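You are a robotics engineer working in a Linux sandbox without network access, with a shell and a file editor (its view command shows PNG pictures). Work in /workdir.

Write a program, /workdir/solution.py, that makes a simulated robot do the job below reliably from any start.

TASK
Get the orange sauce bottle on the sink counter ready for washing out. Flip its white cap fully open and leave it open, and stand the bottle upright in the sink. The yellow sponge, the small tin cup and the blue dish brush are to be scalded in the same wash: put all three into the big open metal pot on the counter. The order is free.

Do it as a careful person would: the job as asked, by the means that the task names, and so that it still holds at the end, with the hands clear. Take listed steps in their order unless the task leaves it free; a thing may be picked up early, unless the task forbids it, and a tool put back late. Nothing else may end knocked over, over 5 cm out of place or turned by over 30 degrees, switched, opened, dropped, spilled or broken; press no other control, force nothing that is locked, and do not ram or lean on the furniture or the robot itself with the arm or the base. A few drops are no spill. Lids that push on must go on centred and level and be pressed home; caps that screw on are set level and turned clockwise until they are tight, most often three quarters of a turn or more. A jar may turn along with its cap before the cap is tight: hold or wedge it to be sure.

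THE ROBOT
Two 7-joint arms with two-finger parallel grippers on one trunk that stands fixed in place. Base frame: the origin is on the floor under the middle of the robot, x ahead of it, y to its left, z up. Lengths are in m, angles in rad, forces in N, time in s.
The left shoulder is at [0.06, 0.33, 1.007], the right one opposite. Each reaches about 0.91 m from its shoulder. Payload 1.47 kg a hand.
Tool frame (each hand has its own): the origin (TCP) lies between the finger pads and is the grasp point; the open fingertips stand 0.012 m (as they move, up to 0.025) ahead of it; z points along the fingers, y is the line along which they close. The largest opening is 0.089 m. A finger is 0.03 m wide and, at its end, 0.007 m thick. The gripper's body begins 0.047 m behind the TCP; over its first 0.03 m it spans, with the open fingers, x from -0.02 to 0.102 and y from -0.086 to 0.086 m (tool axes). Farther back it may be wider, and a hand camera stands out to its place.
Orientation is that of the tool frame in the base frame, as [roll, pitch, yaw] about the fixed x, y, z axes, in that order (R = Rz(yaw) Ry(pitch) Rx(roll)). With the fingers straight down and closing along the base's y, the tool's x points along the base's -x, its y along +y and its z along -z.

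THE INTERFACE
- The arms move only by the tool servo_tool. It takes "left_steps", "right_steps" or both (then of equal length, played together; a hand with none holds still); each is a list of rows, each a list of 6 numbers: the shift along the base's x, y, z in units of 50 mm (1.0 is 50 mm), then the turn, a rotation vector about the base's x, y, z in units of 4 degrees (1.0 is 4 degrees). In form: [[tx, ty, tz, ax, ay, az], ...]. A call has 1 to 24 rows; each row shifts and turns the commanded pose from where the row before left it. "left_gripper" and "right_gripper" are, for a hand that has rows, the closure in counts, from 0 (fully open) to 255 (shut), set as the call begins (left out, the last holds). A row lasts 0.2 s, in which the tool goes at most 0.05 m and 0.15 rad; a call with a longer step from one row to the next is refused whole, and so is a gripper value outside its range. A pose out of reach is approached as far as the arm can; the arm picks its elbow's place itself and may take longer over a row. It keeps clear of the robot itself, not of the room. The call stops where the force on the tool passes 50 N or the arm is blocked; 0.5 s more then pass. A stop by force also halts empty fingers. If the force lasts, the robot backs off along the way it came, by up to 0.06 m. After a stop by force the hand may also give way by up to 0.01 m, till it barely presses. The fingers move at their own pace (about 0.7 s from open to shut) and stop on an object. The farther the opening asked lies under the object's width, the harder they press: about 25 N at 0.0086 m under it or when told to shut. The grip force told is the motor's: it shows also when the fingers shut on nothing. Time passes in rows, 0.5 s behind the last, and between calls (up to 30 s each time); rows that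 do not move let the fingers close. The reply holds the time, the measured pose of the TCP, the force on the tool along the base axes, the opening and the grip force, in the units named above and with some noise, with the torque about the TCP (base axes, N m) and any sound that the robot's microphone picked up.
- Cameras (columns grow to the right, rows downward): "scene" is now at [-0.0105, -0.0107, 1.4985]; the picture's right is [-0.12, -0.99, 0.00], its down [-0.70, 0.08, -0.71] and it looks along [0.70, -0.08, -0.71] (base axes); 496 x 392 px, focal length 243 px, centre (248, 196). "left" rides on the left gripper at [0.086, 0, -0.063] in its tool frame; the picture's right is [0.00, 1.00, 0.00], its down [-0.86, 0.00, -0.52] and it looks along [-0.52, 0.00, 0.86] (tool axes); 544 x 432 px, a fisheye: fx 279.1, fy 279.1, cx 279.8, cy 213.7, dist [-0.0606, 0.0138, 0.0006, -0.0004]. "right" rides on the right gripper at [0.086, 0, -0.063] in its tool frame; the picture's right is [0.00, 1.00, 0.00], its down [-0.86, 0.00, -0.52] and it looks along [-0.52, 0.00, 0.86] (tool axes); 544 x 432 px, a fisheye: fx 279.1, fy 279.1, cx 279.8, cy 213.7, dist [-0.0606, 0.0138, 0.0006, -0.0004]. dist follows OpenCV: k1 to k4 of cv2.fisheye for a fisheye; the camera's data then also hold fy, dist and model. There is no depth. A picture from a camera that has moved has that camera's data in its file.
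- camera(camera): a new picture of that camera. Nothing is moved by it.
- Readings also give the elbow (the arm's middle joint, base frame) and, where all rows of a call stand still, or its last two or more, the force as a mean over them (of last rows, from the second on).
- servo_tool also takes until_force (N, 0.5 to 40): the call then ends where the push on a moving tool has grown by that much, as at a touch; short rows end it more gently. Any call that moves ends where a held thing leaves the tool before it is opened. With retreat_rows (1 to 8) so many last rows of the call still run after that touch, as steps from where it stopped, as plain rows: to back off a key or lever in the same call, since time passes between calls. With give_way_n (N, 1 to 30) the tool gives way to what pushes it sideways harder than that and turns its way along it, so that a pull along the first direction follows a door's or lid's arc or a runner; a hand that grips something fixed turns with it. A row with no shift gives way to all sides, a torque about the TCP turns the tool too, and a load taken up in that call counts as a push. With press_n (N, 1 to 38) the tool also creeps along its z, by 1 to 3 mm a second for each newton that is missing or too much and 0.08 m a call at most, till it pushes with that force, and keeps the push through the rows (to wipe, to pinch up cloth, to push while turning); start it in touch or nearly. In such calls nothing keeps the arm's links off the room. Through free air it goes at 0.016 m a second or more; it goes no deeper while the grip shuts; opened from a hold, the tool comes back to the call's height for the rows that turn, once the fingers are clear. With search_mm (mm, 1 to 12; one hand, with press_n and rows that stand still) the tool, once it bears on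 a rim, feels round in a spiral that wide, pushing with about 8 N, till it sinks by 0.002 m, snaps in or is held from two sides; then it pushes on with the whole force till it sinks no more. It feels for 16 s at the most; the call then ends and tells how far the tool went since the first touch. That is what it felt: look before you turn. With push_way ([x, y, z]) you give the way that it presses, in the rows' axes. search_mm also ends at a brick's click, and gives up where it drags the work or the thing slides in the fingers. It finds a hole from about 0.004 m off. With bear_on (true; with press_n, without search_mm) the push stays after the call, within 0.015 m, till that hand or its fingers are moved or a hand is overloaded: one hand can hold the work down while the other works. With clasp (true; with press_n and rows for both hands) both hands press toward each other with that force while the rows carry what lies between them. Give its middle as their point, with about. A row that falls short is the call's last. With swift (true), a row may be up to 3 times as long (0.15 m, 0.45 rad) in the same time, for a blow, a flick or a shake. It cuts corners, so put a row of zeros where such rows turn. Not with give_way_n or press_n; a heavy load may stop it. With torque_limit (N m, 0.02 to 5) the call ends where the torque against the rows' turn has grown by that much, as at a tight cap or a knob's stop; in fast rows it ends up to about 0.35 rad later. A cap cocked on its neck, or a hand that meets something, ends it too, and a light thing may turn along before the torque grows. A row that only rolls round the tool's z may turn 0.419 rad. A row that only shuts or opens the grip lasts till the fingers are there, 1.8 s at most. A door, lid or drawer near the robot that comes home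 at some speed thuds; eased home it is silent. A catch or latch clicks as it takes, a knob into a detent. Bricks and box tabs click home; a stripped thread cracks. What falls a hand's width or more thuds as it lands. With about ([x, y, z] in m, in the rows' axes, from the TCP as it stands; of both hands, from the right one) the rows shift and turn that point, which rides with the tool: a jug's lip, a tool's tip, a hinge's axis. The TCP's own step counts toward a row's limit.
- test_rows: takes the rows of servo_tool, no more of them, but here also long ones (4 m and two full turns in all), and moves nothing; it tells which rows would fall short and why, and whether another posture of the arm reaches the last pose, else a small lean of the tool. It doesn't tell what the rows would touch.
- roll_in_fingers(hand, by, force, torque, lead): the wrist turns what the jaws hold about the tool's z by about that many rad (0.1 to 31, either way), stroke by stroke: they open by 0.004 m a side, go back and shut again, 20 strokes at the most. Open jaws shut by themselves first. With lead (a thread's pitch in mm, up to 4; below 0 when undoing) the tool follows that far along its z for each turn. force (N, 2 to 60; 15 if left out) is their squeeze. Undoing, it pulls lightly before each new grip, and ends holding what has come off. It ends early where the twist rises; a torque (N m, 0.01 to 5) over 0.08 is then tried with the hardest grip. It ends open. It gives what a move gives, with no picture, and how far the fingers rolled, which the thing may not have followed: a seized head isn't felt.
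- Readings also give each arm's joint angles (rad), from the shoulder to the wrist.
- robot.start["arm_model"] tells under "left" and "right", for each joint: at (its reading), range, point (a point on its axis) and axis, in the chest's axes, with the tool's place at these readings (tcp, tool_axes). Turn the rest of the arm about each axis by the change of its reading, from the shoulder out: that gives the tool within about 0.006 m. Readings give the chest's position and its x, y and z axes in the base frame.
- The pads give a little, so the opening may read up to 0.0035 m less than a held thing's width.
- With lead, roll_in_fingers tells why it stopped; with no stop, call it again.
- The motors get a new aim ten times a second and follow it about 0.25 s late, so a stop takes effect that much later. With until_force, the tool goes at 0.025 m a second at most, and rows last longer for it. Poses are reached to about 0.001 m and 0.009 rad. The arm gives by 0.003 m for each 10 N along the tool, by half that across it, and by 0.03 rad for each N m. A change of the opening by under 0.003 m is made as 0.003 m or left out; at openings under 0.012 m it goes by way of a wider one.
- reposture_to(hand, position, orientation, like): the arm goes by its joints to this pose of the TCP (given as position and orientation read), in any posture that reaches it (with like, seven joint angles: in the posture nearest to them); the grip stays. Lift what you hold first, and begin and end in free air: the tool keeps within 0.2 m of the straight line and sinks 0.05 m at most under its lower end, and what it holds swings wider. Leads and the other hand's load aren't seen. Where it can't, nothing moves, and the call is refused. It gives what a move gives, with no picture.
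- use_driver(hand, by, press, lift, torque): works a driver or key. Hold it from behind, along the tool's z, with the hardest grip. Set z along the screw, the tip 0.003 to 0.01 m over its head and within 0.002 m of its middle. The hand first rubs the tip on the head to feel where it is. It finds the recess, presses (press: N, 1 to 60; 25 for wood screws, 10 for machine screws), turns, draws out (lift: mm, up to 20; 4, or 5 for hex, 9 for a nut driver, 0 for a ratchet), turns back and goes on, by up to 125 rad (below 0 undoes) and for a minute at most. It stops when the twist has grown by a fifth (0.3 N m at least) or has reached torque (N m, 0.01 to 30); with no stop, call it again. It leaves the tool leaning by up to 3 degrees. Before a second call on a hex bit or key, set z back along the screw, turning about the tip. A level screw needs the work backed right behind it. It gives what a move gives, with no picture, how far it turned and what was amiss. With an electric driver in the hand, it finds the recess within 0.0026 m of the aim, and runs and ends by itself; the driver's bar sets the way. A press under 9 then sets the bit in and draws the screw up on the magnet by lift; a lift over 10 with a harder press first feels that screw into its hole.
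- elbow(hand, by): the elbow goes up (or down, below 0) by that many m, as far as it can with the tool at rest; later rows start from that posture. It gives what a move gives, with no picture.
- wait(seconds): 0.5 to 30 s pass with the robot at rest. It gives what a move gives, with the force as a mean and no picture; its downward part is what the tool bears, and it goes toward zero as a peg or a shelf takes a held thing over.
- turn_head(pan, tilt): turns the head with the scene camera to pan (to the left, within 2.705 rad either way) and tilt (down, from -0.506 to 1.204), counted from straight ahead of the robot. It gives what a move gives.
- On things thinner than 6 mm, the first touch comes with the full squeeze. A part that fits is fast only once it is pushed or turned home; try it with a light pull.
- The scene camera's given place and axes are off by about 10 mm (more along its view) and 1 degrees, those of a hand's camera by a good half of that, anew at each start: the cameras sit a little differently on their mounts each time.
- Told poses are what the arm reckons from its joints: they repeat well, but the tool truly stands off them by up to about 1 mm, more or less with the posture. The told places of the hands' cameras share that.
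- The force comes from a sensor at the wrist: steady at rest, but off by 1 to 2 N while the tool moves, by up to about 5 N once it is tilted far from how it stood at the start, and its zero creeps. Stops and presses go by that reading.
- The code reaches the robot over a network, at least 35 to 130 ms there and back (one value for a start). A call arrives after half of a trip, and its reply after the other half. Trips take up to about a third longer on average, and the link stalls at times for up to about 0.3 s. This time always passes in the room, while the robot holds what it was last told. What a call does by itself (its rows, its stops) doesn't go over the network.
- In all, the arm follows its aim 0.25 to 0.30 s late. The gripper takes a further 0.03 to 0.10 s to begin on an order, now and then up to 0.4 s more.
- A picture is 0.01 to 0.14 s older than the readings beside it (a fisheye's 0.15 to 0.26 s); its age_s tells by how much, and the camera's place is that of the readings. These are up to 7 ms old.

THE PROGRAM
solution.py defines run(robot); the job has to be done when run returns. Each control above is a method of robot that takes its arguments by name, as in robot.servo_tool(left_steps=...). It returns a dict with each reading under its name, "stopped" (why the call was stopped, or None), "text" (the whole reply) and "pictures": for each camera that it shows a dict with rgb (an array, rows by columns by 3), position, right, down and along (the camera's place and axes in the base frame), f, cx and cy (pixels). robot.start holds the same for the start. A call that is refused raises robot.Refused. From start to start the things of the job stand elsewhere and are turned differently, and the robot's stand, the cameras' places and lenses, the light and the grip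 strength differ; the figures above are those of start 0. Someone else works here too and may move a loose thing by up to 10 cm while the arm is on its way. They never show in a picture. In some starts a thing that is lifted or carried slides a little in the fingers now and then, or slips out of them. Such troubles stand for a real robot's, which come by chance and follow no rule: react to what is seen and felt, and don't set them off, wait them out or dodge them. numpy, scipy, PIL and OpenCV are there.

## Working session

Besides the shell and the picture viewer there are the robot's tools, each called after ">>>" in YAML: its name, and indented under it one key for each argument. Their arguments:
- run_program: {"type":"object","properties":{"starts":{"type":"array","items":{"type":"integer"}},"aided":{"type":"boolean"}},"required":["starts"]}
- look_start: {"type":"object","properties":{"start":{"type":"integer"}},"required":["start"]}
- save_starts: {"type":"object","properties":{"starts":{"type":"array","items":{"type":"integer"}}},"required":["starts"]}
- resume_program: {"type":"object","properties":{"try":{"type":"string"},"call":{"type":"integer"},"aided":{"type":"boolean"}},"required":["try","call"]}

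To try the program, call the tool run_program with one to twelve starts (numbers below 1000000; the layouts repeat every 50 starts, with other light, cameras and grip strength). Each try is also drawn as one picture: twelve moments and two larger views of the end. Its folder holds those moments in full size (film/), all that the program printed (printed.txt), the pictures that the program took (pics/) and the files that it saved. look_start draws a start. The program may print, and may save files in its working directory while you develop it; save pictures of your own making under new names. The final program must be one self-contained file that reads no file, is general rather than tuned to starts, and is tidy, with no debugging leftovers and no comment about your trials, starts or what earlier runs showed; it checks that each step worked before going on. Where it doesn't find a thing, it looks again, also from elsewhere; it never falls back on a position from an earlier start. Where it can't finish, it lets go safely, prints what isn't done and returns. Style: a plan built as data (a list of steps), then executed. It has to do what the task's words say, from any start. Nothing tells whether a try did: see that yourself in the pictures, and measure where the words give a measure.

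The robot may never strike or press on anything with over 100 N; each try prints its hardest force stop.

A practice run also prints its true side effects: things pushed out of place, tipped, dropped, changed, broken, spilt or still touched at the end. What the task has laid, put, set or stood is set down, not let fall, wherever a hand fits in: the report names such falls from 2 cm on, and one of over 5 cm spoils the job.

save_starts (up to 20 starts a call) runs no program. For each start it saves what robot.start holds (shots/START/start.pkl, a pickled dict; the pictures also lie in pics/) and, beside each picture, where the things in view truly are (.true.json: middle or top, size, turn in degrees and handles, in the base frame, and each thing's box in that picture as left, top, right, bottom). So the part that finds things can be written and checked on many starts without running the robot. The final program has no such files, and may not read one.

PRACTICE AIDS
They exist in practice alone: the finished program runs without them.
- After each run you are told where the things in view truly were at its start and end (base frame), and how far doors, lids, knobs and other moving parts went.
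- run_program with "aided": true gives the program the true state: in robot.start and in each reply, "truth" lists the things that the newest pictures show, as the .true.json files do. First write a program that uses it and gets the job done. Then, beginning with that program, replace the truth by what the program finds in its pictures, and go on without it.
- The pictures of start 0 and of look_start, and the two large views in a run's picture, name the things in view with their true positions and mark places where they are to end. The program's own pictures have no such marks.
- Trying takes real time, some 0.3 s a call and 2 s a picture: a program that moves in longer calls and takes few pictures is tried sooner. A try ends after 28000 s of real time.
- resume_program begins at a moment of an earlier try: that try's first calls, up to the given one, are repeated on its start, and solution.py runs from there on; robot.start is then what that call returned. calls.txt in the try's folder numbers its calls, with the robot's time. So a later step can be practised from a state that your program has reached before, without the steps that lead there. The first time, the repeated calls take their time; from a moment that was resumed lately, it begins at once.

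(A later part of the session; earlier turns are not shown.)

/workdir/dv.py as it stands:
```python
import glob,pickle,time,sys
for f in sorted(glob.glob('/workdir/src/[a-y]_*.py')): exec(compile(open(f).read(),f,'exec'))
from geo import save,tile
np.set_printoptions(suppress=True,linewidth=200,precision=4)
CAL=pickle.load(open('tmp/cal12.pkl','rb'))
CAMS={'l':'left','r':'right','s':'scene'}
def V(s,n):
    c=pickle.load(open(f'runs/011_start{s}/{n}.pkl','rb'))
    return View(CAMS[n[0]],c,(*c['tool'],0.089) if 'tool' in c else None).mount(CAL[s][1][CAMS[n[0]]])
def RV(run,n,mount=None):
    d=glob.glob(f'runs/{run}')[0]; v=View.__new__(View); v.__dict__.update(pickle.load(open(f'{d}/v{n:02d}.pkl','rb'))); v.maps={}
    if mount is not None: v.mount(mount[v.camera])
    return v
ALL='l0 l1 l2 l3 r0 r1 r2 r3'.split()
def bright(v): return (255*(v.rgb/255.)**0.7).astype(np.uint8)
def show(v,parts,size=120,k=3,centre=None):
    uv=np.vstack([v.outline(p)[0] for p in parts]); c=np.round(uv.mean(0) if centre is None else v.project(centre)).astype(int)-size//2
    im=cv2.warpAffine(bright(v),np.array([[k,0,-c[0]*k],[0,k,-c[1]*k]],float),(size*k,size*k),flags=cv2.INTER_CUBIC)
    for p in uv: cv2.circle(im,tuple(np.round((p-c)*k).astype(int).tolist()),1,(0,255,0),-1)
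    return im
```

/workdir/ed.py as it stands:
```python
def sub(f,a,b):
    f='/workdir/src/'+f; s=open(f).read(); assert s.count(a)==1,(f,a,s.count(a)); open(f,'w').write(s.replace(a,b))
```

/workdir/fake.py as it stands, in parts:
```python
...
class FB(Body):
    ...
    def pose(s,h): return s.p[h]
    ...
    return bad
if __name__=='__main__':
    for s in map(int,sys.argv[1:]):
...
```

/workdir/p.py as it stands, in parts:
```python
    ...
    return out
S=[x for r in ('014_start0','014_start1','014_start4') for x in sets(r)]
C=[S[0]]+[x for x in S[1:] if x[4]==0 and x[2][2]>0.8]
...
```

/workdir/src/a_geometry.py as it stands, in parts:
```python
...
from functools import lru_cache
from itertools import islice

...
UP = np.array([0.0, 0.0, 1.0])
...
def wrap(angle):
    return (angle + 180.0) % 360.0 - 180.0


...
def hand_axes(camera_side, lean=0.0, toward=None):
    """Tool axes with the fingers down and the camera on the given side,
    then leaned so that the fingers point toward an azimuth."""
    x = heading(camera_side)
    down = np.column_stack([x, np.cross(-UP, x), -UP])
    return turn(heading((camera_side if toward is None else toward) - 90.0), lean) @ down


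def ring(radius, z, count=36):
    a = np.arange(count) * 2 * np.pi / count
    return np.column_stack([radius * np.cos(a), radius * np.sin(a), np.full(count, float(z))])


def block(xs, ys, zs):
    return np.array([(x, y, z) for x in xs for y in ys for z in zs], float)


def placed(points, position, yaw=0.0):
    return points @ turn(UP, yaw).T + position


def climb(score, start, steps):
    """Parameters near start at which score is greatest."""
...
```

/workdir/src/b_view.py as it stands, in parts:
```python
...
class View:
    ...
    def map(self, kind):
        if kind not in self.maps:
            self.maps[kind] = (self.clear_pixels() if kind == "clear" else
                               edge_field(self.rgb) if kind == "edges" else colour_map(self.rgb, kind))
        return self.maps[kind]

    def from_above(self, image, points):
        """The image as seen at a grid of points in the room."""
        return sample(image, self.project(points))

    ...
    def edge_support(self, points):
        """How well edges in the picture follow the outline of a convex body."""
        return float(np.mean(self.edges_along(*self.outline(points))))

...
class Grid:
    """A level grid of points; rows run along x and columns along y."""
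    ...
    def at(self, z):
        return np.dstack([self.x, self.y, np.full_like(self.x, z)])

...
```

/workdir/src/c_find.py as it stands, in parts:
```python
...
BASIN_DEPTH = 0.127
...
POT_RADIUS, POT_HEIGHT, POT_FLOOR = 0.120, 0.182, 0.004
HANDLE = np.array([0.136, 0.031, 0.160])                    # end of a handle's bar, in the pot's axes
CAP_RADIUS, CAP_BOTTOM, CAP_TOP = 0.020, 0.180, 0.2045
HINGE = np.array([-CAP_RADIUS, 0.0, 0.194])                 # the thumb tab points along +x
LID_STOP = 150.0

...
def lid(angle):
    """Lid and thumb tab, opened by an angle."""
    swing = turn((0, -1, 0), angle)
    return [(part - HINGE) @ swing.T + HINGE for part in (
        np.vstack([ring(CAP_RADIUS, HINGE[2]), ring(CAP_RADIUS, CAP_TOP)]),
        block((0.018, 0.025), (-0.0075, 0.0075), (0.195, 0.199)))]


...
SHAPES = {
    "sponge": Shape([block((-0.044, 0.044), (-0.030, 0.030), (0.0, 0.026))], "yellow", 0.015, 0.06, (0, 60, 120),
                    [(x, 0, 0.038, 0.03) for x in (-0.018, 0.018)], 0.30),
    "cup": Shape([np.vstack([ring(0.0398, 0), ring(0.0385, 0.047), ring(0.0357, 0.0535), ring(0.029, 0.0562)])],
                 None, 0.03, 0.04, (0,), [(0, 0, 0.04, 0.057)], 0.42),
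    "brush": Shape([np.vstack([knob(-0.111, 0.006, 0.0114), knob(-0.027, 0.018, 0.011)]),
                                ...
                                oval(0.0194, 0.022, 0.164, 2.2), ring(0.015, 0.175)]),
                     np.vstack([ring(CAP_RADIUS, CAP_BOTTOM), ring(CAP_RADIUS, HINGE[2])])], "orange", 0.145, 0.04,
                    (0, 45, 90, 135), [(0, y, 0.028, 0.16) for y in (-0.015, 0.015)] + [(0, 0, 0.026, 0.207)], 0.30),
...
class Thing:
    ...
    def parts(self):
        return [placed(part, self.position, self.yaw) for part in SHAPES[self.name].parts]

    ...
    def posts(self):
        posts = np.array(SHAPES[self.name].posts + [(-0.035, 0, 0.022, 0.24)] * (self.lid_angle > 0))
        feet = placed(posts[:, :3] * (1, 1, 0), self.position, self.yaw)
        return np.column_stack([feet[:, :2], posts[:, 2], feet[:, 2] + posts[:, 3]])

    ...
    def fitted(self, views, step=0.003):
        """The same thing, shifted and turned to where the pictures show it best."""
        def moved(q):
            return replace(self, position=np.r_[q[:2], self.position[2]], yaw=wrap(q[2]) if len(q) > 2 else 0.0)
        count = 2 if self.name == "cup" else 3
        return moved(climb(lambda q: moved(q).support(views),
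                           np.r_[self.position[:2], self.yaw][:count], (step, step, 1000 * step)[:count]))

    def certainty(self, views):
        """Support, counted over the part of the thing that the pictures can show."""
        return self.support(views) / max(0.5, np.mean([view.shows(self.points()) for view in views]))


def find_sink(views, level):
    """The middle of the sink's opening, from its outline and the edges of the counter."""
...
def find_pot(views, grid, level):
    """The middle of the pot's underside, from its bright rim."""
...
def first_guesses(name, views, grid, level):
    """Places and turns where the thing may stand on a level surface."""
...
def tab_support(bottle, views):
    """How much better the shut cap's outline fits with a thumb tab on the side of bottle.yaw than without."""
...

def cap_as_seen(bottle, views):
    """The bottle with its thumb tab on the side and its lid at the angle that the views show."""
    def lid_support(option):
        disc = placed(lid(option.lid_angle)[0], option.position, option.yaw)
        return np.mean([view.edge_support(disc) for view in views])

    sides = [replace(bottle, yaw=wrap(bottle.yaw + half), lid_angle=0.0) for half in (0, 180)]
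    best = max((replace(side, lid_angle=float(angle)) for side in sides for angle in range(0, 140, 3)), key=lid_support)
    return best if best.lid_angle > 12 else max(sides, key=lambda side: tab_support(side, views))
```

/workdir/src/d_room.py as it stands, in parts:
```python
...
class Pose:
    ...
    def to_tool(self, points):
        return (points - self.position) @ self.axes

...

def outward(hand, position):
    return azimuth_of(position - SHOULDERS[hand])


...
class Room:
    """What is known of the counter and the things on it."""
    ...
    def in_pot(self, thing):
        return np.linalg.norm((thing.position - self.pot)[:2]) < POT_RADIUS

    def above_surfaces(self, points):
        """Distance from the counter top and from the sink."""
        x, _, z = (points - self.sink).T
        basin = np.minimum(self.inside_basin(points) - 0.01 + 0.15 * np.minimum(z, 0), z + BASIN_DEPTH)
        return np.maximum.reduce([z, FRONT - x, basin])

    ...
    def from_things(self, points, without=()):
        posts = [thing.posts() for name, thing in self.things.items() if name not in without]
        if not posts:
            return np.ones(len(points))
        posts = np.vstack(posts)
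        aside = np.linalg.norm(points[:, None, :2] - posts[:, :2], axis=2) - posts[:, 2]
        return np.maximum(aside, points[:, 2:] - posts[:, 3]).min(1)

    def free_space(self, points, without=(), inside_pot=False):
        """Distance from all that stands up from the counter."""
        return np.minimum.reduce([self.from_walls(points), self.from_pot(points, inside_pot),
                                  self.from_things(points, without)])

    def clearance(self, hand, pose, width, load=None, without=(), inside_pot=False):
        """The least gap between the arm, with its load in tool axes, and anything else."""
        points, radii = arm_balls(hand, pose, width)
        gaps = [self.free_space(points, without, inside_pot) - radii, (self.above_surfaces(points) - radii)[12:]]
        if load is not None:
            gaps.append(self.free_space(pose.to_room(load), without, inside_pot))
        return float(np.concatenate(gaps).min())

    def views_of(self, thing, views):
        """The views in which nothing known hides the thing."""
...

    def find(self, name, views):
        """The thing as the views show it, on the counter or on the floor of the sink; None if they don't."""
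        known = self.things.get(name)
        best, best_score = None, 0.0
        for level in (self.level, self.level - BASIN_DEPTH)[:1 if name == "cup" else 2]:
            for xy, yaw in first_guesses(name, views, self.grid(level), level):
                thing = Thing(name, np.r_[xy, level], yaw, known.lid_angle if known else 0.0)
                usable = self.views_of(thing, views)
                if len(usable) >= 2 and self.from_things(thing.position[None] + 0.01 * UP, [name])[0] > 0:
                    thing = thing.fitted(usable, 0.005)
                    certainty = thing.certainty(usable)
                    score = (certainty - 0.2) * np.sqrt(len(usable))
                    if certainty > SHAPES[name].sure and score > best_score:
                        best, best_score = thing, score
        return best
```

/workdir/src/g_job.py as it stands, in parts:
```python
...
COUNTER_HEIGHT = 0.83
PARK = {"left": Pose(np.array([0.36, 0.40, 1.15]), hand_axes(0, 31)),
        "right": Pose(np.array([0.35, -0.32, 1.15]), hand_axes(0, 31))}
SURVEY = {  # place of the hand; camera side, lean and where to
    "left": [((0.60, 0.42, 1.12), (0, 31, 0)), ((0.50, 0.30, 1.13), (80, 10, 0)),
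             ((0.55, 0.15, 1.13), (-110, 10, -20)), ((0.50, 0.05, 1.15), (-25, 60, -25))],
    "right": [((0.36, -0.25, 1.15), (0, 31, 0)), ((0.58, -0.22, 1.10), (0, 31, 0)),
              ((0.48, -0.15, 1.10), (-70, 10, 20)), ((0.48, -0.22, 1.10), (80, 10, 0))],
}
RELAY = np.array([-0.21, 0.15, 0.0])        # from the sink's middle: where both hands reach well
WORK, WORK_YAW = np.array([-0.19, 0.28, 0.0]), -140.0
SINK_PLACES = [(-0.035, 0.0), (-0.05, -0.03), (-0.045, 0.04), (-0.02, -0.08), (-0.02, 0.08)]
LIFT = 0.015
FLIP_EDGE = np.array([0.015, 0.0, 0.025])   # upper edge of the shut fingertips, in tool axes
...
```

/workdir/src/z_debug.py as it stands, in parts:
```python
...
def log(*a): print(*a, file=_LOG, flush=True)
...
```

```bash
cd /workdir; python3 - <<'E'
from ed import sub
sub('c_find.py','''CAP_RADIUS, CAP_BOTTOM, CAP_TOP = 0.020, 0.180, 0.2045
HINGE = np.array([-CAP_RADIUS, 0.0, 0.194])                 # the thumb tab points along +x
LID_STOP = 150.0''','''CAP_RADIUS, CAP, LID = 0.0202, (0.180, 0.1932), (0.1951, 0.2024)    # with their least and greatest heights
HINGE = np.array([-0.0201, 0.0, 0.1962])                    # the thumb tab points along +x
LID_STOP = 150.0''')
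sub('c_find.py','''        np.vstack([ring(CAP_RADIUS, HINGE[2]), ring(CAP_RADIUS, CAP_TOP)]),
        block((0.018, 0.025), (-0.0075, 0.0075), (0.195, 0.199)))]''','''        np.vstack([ring(CAP_RADIUS, z) for z in LID]), block((0.018, 0.0245), (-0.007, 0.007), (LID[0], 0.198)))]''')
sub('c_find.py','''np.vstack([ring(CAP_RADIUS, CAP_BOTTOM), ring(CAP_RADIUS, HINGE[2])])]''','''np.vstack([ring(CAP_RADIUS, z) for z in CAP])]''')
E
cat > tmp/capt.py <<'E'
import sys; sys.path.insert(0,'/workdir')
from dv import *
C=[('014_start0',28,(0.5308,0.2287,0.831),-92.1,'shut'),('014_start0',38,(0.5258,0.0088,0.831),-139.5,'open'),('014_start0',45,(0.6803,-0.2749,0.704),-162.4,'open'),
('014_start1',28,(0.5476,0.2851,0.8286),174.7,'shut'),('014_start1',38,(0.5788,0.1055,0.8286),-139.7,'open'),('014_start1',49,(0.578,0.1076,0.8286),-139.8,'open'),('014_start1',59,(0.5815,0.1059,0.8286),-137.2,'open'),('014_start1',66,(0.7342,-0.174,0.7016),-164.1,'open'),('014_start4',44,(0.4297,0.2799,0.8287),-91.1,'shut')]
base=SHAPES['bottle'].parts[1]
if __name__=='__main__':
  for run,n,p,yaw,st in C:
    vs=[RV(run,n+k) for k in range(3)]; p=np.array(p)
    def lidS(q): return np.mean([v.edge_support(placed(lid(q[4])[0],q[:3],q[3])) for v in vs])
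    def baseS(q): return np.mean([v.edge_support(placed(base,q[:3])) for v in vs])
    def shutS(q): return np.mean([v.edge_support(placed(np.vstack([base,lid(0)[0]]),q[:3])) for v in vs])
    ps=climb(shutS,p,(0.001,)*3); pb=climb(baseS,p,(0.001,)*3)
    out=[]
    for half in (0,180):
        g=max((np.r_[p,yaw+half,a] for a in range(45,166,6)),key=lidS)
        b=climb(lambda q:lidS(q)+baseS(q),g,(0.001,0.001,0.001,2,3))
        out.append(f'a0 {g[4]:.0f} a {b[4]:.0f} lid {lidS(b):.2f} base {baseS(b):.2f} d {((b[:3]-p)*1000).round(1)}')
    print(run,n,st,f'shut {shutS(ps):.2f} {((ps-p)*1000).round(1)} base {baseS(pb):.2f} {((pb-p)*1000).round(1)} tab {tab_support(Thing("bottle",ps,yaw),vs):.1f} {tab_support(Thing("bottle",ps,yaw+180),vs):.1f}\n     ',*out,sep=' | ')
E
python3 tmp/capt.py
```

```text
014_start0 | 28 | shut | shut 1.11 [ 0.1 -0.1 -1.1] base 0.65 [-0.   0.   1.4] tab 8.3 -8.0
      | a0 81 a 80 lid 0.34 base 0.65 d [-0.  -0.1  1.8] | a0 45 a 48 lid 0.12 base 0.65 d [-0.1  0.1  0.3]
014_start0 | 38 | open | shut 1.16 [  0.4   0.2 -10.4] base 1.27 [ 0.2 -0.  -1.6] tab -12.6 -1.9
      | a0 159 a 158 lid 1.00 base 1.27 d [ 0.4  0.1 -1.5] | a0 87 a 88 lid 0.22 base 1.27 d [ 0.2 -0.  -1.5]
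014_start0 | 45 | open | shut 0.87 [ 0.8 -0.  -6.5] base 0.99 [-0.2  0.  -0.5] tab -11.9 -2.8
      | a0 129 a 134 lid 0.75 base 0.96 d [ 0.1  0.1 -1.5] | a0 87 a 87 lid 0.27 base 0.98 d [-0.1  0.  -0.3]
014_start1 | 28 | shut | shut 1.26 [0.1 0.  1.4] base 0.99 [ 0.4 -0.1  9.9] tab 3.5 -15.9
      | a0 45 a -28 lid 0.74 base 0.89 d [-0.8 -0.1 10. ] | a0 45 a -6 lid 0.95 base 0.72 d [0.5 0.  3.6]
014_start1 | 38 | open | shut 1.02 [ 0.4  0.1 -8.7] base 1.18 [ 0.1  0.1 -0.1] tab -6.9 -3.9
      | a0 141 a 143 lid 1.09 base 1.18 d [ 0.2 -0.  -0.2] | a0 123 a 125 lid 0.28 base 1.18 d [ 0.2  0.  -0.3]
014_start1 | 49 | open | shut 0.93 [ 0.   0.2 -6.9] base 1.22 [0.  0.  1.9] tab -11.2 -8.0
      | a0 147 a 150 lid 0.97 base 1.22 d [-0.1 -0.1  1.8] | a0 123 a 123 lid 0.27 base 1.22 d [-0.2 -0.1  2. ]
014_start1 | 59 | open | shut 1.20 [ 0.2  0.2 -8.2] base 1.34 [ 0.1 -0.1  0.9] tab -10.4 -6.5
      | a0 153 a 147 lid 1.14 base 1.34 d [ 0.  -0.2  0.8] | a0 63 a 65 lid 0.24 base 1.34 d [ 0.2 -0.   0.6]
014_start1 | 66 | open | shut 0.93 [ 0.2  0.  -7.5] base 1.07 [-0.1  0.   0.8] tab -7.8 1.4
      | a0 135 a 133 lid 0.72 base 1.05 d [0.2 0.  0.1] | a0 45 a -16 lid 1.03 base 1.06 d [0.2 0.2 0.4]
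014_start4 | 44 | shut | shut 1.24 [0.1 0.  1.8] base 1.07 [-0.   0.2 10.3] tab 8.2 -10.3
      | a0 81 a 80 lid 0.21 base 1.06 d [0.1 0.2 9.8] | a0 45 a 8 lid 0.48 base 1.03 d [ 0.  -0.   9.2]
```

```bash
cd /workdir; python3 - <<'E'
from ed import sub
import re
s=open('src/c_find.py').read()
i=s.index('def cap_as_seen')
s=s[:i]+'''def cap_as_seen(bottle, views):
    """The bottle with its thumb tab on the side and its lid at the angle that the views show."""
    def support(part, place, yaw=0.0):
        off_level = max(0.0, abs(place[2] - bottle.position[2]) - 0.002)
        return np.mean([view.edge_support(placed(part, place, yaw)) for view in views]) - 200 * off_level

    def best_fit(part):
        place = climb(lambda q: support(part, q), bottle.position, (0.001,) * 3)
        return support(part, place), place

    base = SHAPES["bottle"].parts[1]
    (shut, shut_place), (bare, place) = best_fit(np.vstack([base, lid(0)[0]])), best_fit(base)
    if shut > bare:
        place, angle = shut_place, 0.0
        half = max((0, 180), key=lambda half: tab_support(Thing("bottle", place, bottle.yaw + half), views))
    else:
        half, _, angle = max(product((0, 180), range(-6, 7, 3), range(21, 166, 3)),
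                             key=lambda q: support(lid(q[2])[0], place, bottle.yaw + q[0] + q[1]))
    return Thing("bottle", np.r_[place[:2], bottle.position[2]], wrap(bottle.yaw + half), float(angle))


def seen_in_pot(name, pot, view):
    """Whether a view from above the pot shows the thing inside it."""
    shape, span = SHAPES[name], np.array([-POT_RADIUS, POT_RADIUS])
    grid = Grid(pot[0] + span, pot[1] + span, 0.002)
    if shape.colour is None:
        things = [Thing(name, np.r_[xy, pot[2] + POT_FLOOR], 0.0).fitted([view], 0.005)
                  for xy, _ in first_guesses(name, [view], grid, pot[2])]
        return any(thing.certainty([view]) > shape.sure for thing in things
                   if np.linalg.norm((thing.position - pot)[:2]) < POT_RADIUS - 0.045)
    inside = np.hypot(grid.x - pot[0], grid.y - pot[1]) < POT_RADIUS
    return (view.from_above(view.map(shape.colour), grid.at(pot[2] + 0.03)) * inside).sum() * grid.step ** 2 > 0.001
'''
open('src/c_find.py','w').write(s)
sub('c_find.py','''SHAPES[self.name].posts + [(-0.035, 0, 0.022, 0.24)] * (self.lid_angle > 0))''','''SHAPES[self.name].posts + [(0, 0, 0.062, 0.235)] * (self.lid_angle > 0))''')
sub('a_geometry.py','from itertools import islice','from itertools import islice, product')
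E
cat > tmp/t.py <<'E'
import sys; sys.path.insert(0,'/workdir'); sys.path.insert(0,'/workdir/tmp')
from capt import *
for run,n,p,yaw,st in C:
    vs=[RV(run,n+k) for k in range(3)]
    t=time.time(); r=cap_as_seen(Thing('bottle',np.array(p),yaw+180),vs); print(run,n,st,yaw,r.yaw,r.lid_angle,(r.position-p)*1000,round(time.time()-t,1))
for run,pot in (('014_start0',(0.724,0.0837,0.831)),('014_start1',None)):
    L=open(f'runs/{run}/log.txt').read()
    import re
    m=re.search(r'SURVEY sink \[(.*?)\] pot \[(.*?)\]',L); pot=np.array(m[1].split(),float)+np.array(m[2].split(),float)
    for n in (16,17,21,22,26,27):
        v=RV(run,n); out=[]
        for name in ('sponge','cup','brush'):
            shape, span = SHAPES[name], np.array([-POT_RADIUS, POT_RADIUS])
            grid = Grid(pot[0] + span, pot[1] + span, 0.002)
            if name=='cup':
                th=[Thing(name, np.r_[xy, pot[2] + POT_FLOOR], 0.0).fitted([v], 0.005) for xy,_ in first_guesses(name, [v], grid, pot[2])]
                out.append(max((round(t.certainty([v]),2),tuple((t.position-pot).round(3)[:2].tolist())) for t in th if np.linalg.norm((t.position - pot)[:2]) < POT_RADIUS - 0.045))
            else:
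                inside = np.hypot(grid.x - pot[0], grid.y - pot[1]) < POT_RADIUS
                out.append(round(float((v.from_above(v.map(shape.colour), grid.at(pot[2] + 0.03)) * inside).sum() * grid.step ** 2*1e4),1))
        print(run,n,out)
E
python3 tmp/t.py
```

```text
014_start0 28 shut -92.1 -92.10000000000002 0.0 [ 0.0988 -0.088   0.    ] 0.2
014_start0 38 open -139.5 -139.5 150.0 [ 0.1959 -0.0256  0.    ] 0.4
014_start0 45 open -162.4 -162.39999999999998 150.0 [-0.1877  0.0473  0.    ] 0.4
014_start1 28 shut 174.7 174.70000000000005 0.0 [0.1168 0.044  0.    ] 0.1
014_start1 38 open -139.7 -139.7 150.0 [0.1424 0.0662 0.    ] 0.4
014_start1 49 open -139.8 -139.8 153.0 [-0.025   0.0176  0.    ] 0.3
014_start1 59 open -137.2 -137.2 147.0 [ 0.1152 -0.1191  0.    ] 0.3
014_start1 66 open -164.1 -164.10000000000002 144.0 [-0.0779  0.0359  0.    ] 0.4
014_start4 44 shut -91.1 -91.10000000000002 0.0 [0.0889 0.0144 0.    ] 0.2
014_start0 16 [39.0, (np.float64(0.32), (0.026, 0.046)), 0.0]
014_start0 17 [60.6, (np.float64(0.49), (-0.018, 0.053)), 0.0]
014_start0 21 [29.6, (np.float64(0.36), (-0.023, 0.047)), 0.0]
014_start0 22 [29.1, (np.float64(0.87), (-0.026, -0.055)), 0.0]
014_start0 26 [60.4, (np.float64(0.41), (-0.027, -0.055)), 112.3]
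014_start0 27 [58.1, (np.float64(0.71), (-0.028, -0.054)), 58.9]
014_start1 16 [110.7, (np.float64(0.36), (-0.052, -0.029)), 0.0]
014_start1 17 [72.0, (np.float64(0.47), (-0.026, 0.048)), 0.0]
014_start1 21 [20.7, (0.45, (-0.021, 0.047)), 0.0]
014_start1 22 [32.1, (np.float64(0.86), (-0.002, -0.046)), 0.0]
014_start1 26 [73.8, (np.float64(0.87), (-0.005, -0.044)), 0.5]
014_start1 27 [68.2, (np.float64(0.75), (-0.003, -0.047)), 52.0]
```

```bash
cd /workdir; python3 - <<'E'
from ed import sub
sub('c_find.py','''        return any(thing.certainty([view]) > shape.sure for thing in things''','''        return any(thing.certainty([view]) > 0.58 for thing in things''')
sub('d_room.py','''def outward(hand, position):''','''PARK = {"left": Pose(np.array([0.36, 0.40, 1.15]), hand_axes(0, 31)),
        "right": Pose(np.array([0.32, -0.40, 1.17]), hand_axes(0, 31))}
OTHER = {"left": "right", "right": "left"}


def from_parked(hand, points):
    """Distance from the hand in its parked pose."""
    x, y, z = PARK[hand].to_tool(points).T
    return np.sqrt(x * x + y * y + (z - np.clip(z, -0.27, -0.06)) ** 2) - 0.13


def outward(hand, position):''')
sub('d_room.py','''        gaps = [self.free_space(points, without, inside_pot) - radii, (self.above_surfaces(points) - radii)[12:]]
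''','''        gaps = [self.free_space(points, without, inside_pot) - radii, (self.above_surfaces(points) - radii)[12:],
                from_parked(OTHER[hand], points) - radii]
''')
s=open('src/d_room.py').read()
i=s.index('    def find(self, name, views)')
s=s[:i]+'''    def find(self, name, views):
        """The thing as the views show it, on the counter or on the floor of the sink; None if they don't."""
        def usable(thing):
            free = self.from_things(thing.position[None] + 0.01 * UP, [name])[0] > 0 and not self.in_pot(thing)
            return self.views_of(thing, views) if free else []

        best, best_score = None, 0.0
        for level in (self.level, self.level - BASIN_DEPTH):
            for xy, yaw in first_guesses(name, views, self.grid(level), level):
                thing = Thing(name, np.r_[xy, level], yaw)
                if len(usable(thing)) >= 2:
                    thing = thing.fitted(usable(thing), 0.005)
                    showing = usable(thing)
                    if len(showing) >= 2 and abs(self.above_surfaces(thing.position[None])[0]) < 0.001:
                        certainty = thing.certainty(showing)
                        score = (certainty - 0.2) * np.sqrt(len(showing))
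                        if certainty > SHAPES[name].sure and score > best_score:
                            best, best_score = thing, score
        return best
'''
open('src/d_room.py','w').write(s)
E
cat > tmp/t.py <<'E'
import sys; sys.path.insert(0,'/workdir')
from dv import *
from multiprocessing import Pool
def f(s):
    vs=[V(s,n) for n in ALL]; level=CAL[s][0]
    room=Room(find_sink(vs,level)); room.pot=find_pot(vs,room.grid(level),level); t=time.time(); out=[]
    for n in ('bottle','brush','sponge','cup'):
        th=room.find(n,vs)
        if th: room.things[n]=th; out.append(f"{n} {(th.position-room.sink).round(3)} {th.yaw:.0f} c{th.certainty(room.views_of(th,vs)):.2f}/{len(room.views_of(th,vs))}")
        else: out.append(n+' NONE')
    return s,out,round(time.time()-t)
for r in Pool(4).map(f,range(12)): print(*r)
E
nproc; OMP_NUM_THREADS=1 python3 tmp/t.py
```

```text
2
0 ['bottle [-0.186  0.503  0.   ] -91 c0.68/4', 'brush [-0.229  0.315  0.   ] 85 c0.62/7', 'sponge [-0.186 -0.218  0.   ] 60 c0.77/4', 'cup [ 0.05   0.006 -0.127] 0 c0.56/5'] 14
1 ['bottle [-0.22   0.459  0.   ] 170 c0.61/2', 'brush [-0.207  0.272  0.   ] 90 c0.62/7', 'sponge [-0.185 -0.221  0.   ] 62 c0.68/5', 'cup [ 0.049  0.004 -0.127] 0 c0.50/6'] 12
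2 ['bottle [-0.221  0.514  0.   ] -176 c0.75/4', 'brush [-0.206  0.273  0.   ] 90 c0.74/7', 'sponge [-0.187 -0.22   0.   ] 58 c0.73/4', 'cup [-0.027  0.543  0.   ] 0 c0.59/5'] 14
3 ['bottle [-0.224  0.476  0.   ] -178 c0.73/3', 'brush [-0.206  0.272  0.   ] 90 c0.69/6', 'sponge [-0.186 -0.217  0.   ] 60 c0.73/4', 'cup [ 0.045  0.002 -0.127] 0 c0.61/5'] 9
4 ['bottle [-0.189  0.505  0.   ] -90 c0.71/2', 'brush [-0.225  0.285  0.   ] -87 c0.63/5', 'sponge [-0.189 -0.217  0.   ] 59 c0.74/3', 'cup [ 0.044  0.003 -0.127] 0 c0.75/5'] 10
5 ['bottle [-0.189  0.503  0.   ] -92 c0.64/6', 'brush [-0.215  0.281  0.   ] 91 c0.66/7', 'sponge [-0.185 -0.218  0.   ] 59 c0.79/4', 'cup [-0.029  0.542  0.   ] 0 c0.60/5'] 14
6 ['bottle [-0.222  0.486  0.   ] 171 c0.74/5', 'brush [-0.206  0.274  0.   ] 90 c0.70/7', 'sponge [-0.186 -0.218  0.   ] 60 c0.66/4', 'cup [-0.026  0.543  0.   ] 0 c0.69/4'] 13
7 ['bottle [-0.233  0.468  0.   ] 176 c0.72/4', 'brush [-0.207  0.273  0.   ] 90 c0.65/6', 'sponge [-0.188 -0.22   0.   ] 58 c0.64/4', 'cup [-0.028  0.543  0.   ] 0 c0.59/3'] 15
8 ['bottle [-0.228  0.499  0.   ] -177 c0.71/2', 'brush [-0.208  0.273  0.   ] 90 c0.61/7', 'sponge [-0.187 -0.219  0.   ] 60 c0.77/3', 'cup [ 0.044  0.004 -0.127] 0 c0.62/5'] 11
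9 ['bottle [-0.226  0.485  0.   ] -175 c0.73/2', 'brush [-0.207  0.271  0.   ] 90 c0.48/7', 'sponge [-0.187 -0.218  0.   ] 60 c0.75/3', 'cup [ 0.046 -0.004 -0.127] 0 c0.49/5'] 9
10 ['bottle [-0.189  0.505  0.   ] -95 c0.66/4', 'brush [-0.216  0.32   0.   ] 90 c0.59/6', 'sponge [-0.185 -0.218  0.   ] 61 c0.69/4', 'cup [ 0.051  0.009 -0.127] 0 c0.57/5'] 11
11 ['bottle [-0.227  0.48   0.   ] 167 c0.69/5', 'brush [-0.208  0.272  0.   ] 90 c0.62/6', 'sponge [-0.187 -0.217  0.   ] 59 c0.78/4', 'cup [-0.029  0.543  0.   ] 0 c0.60/5'] 8
```

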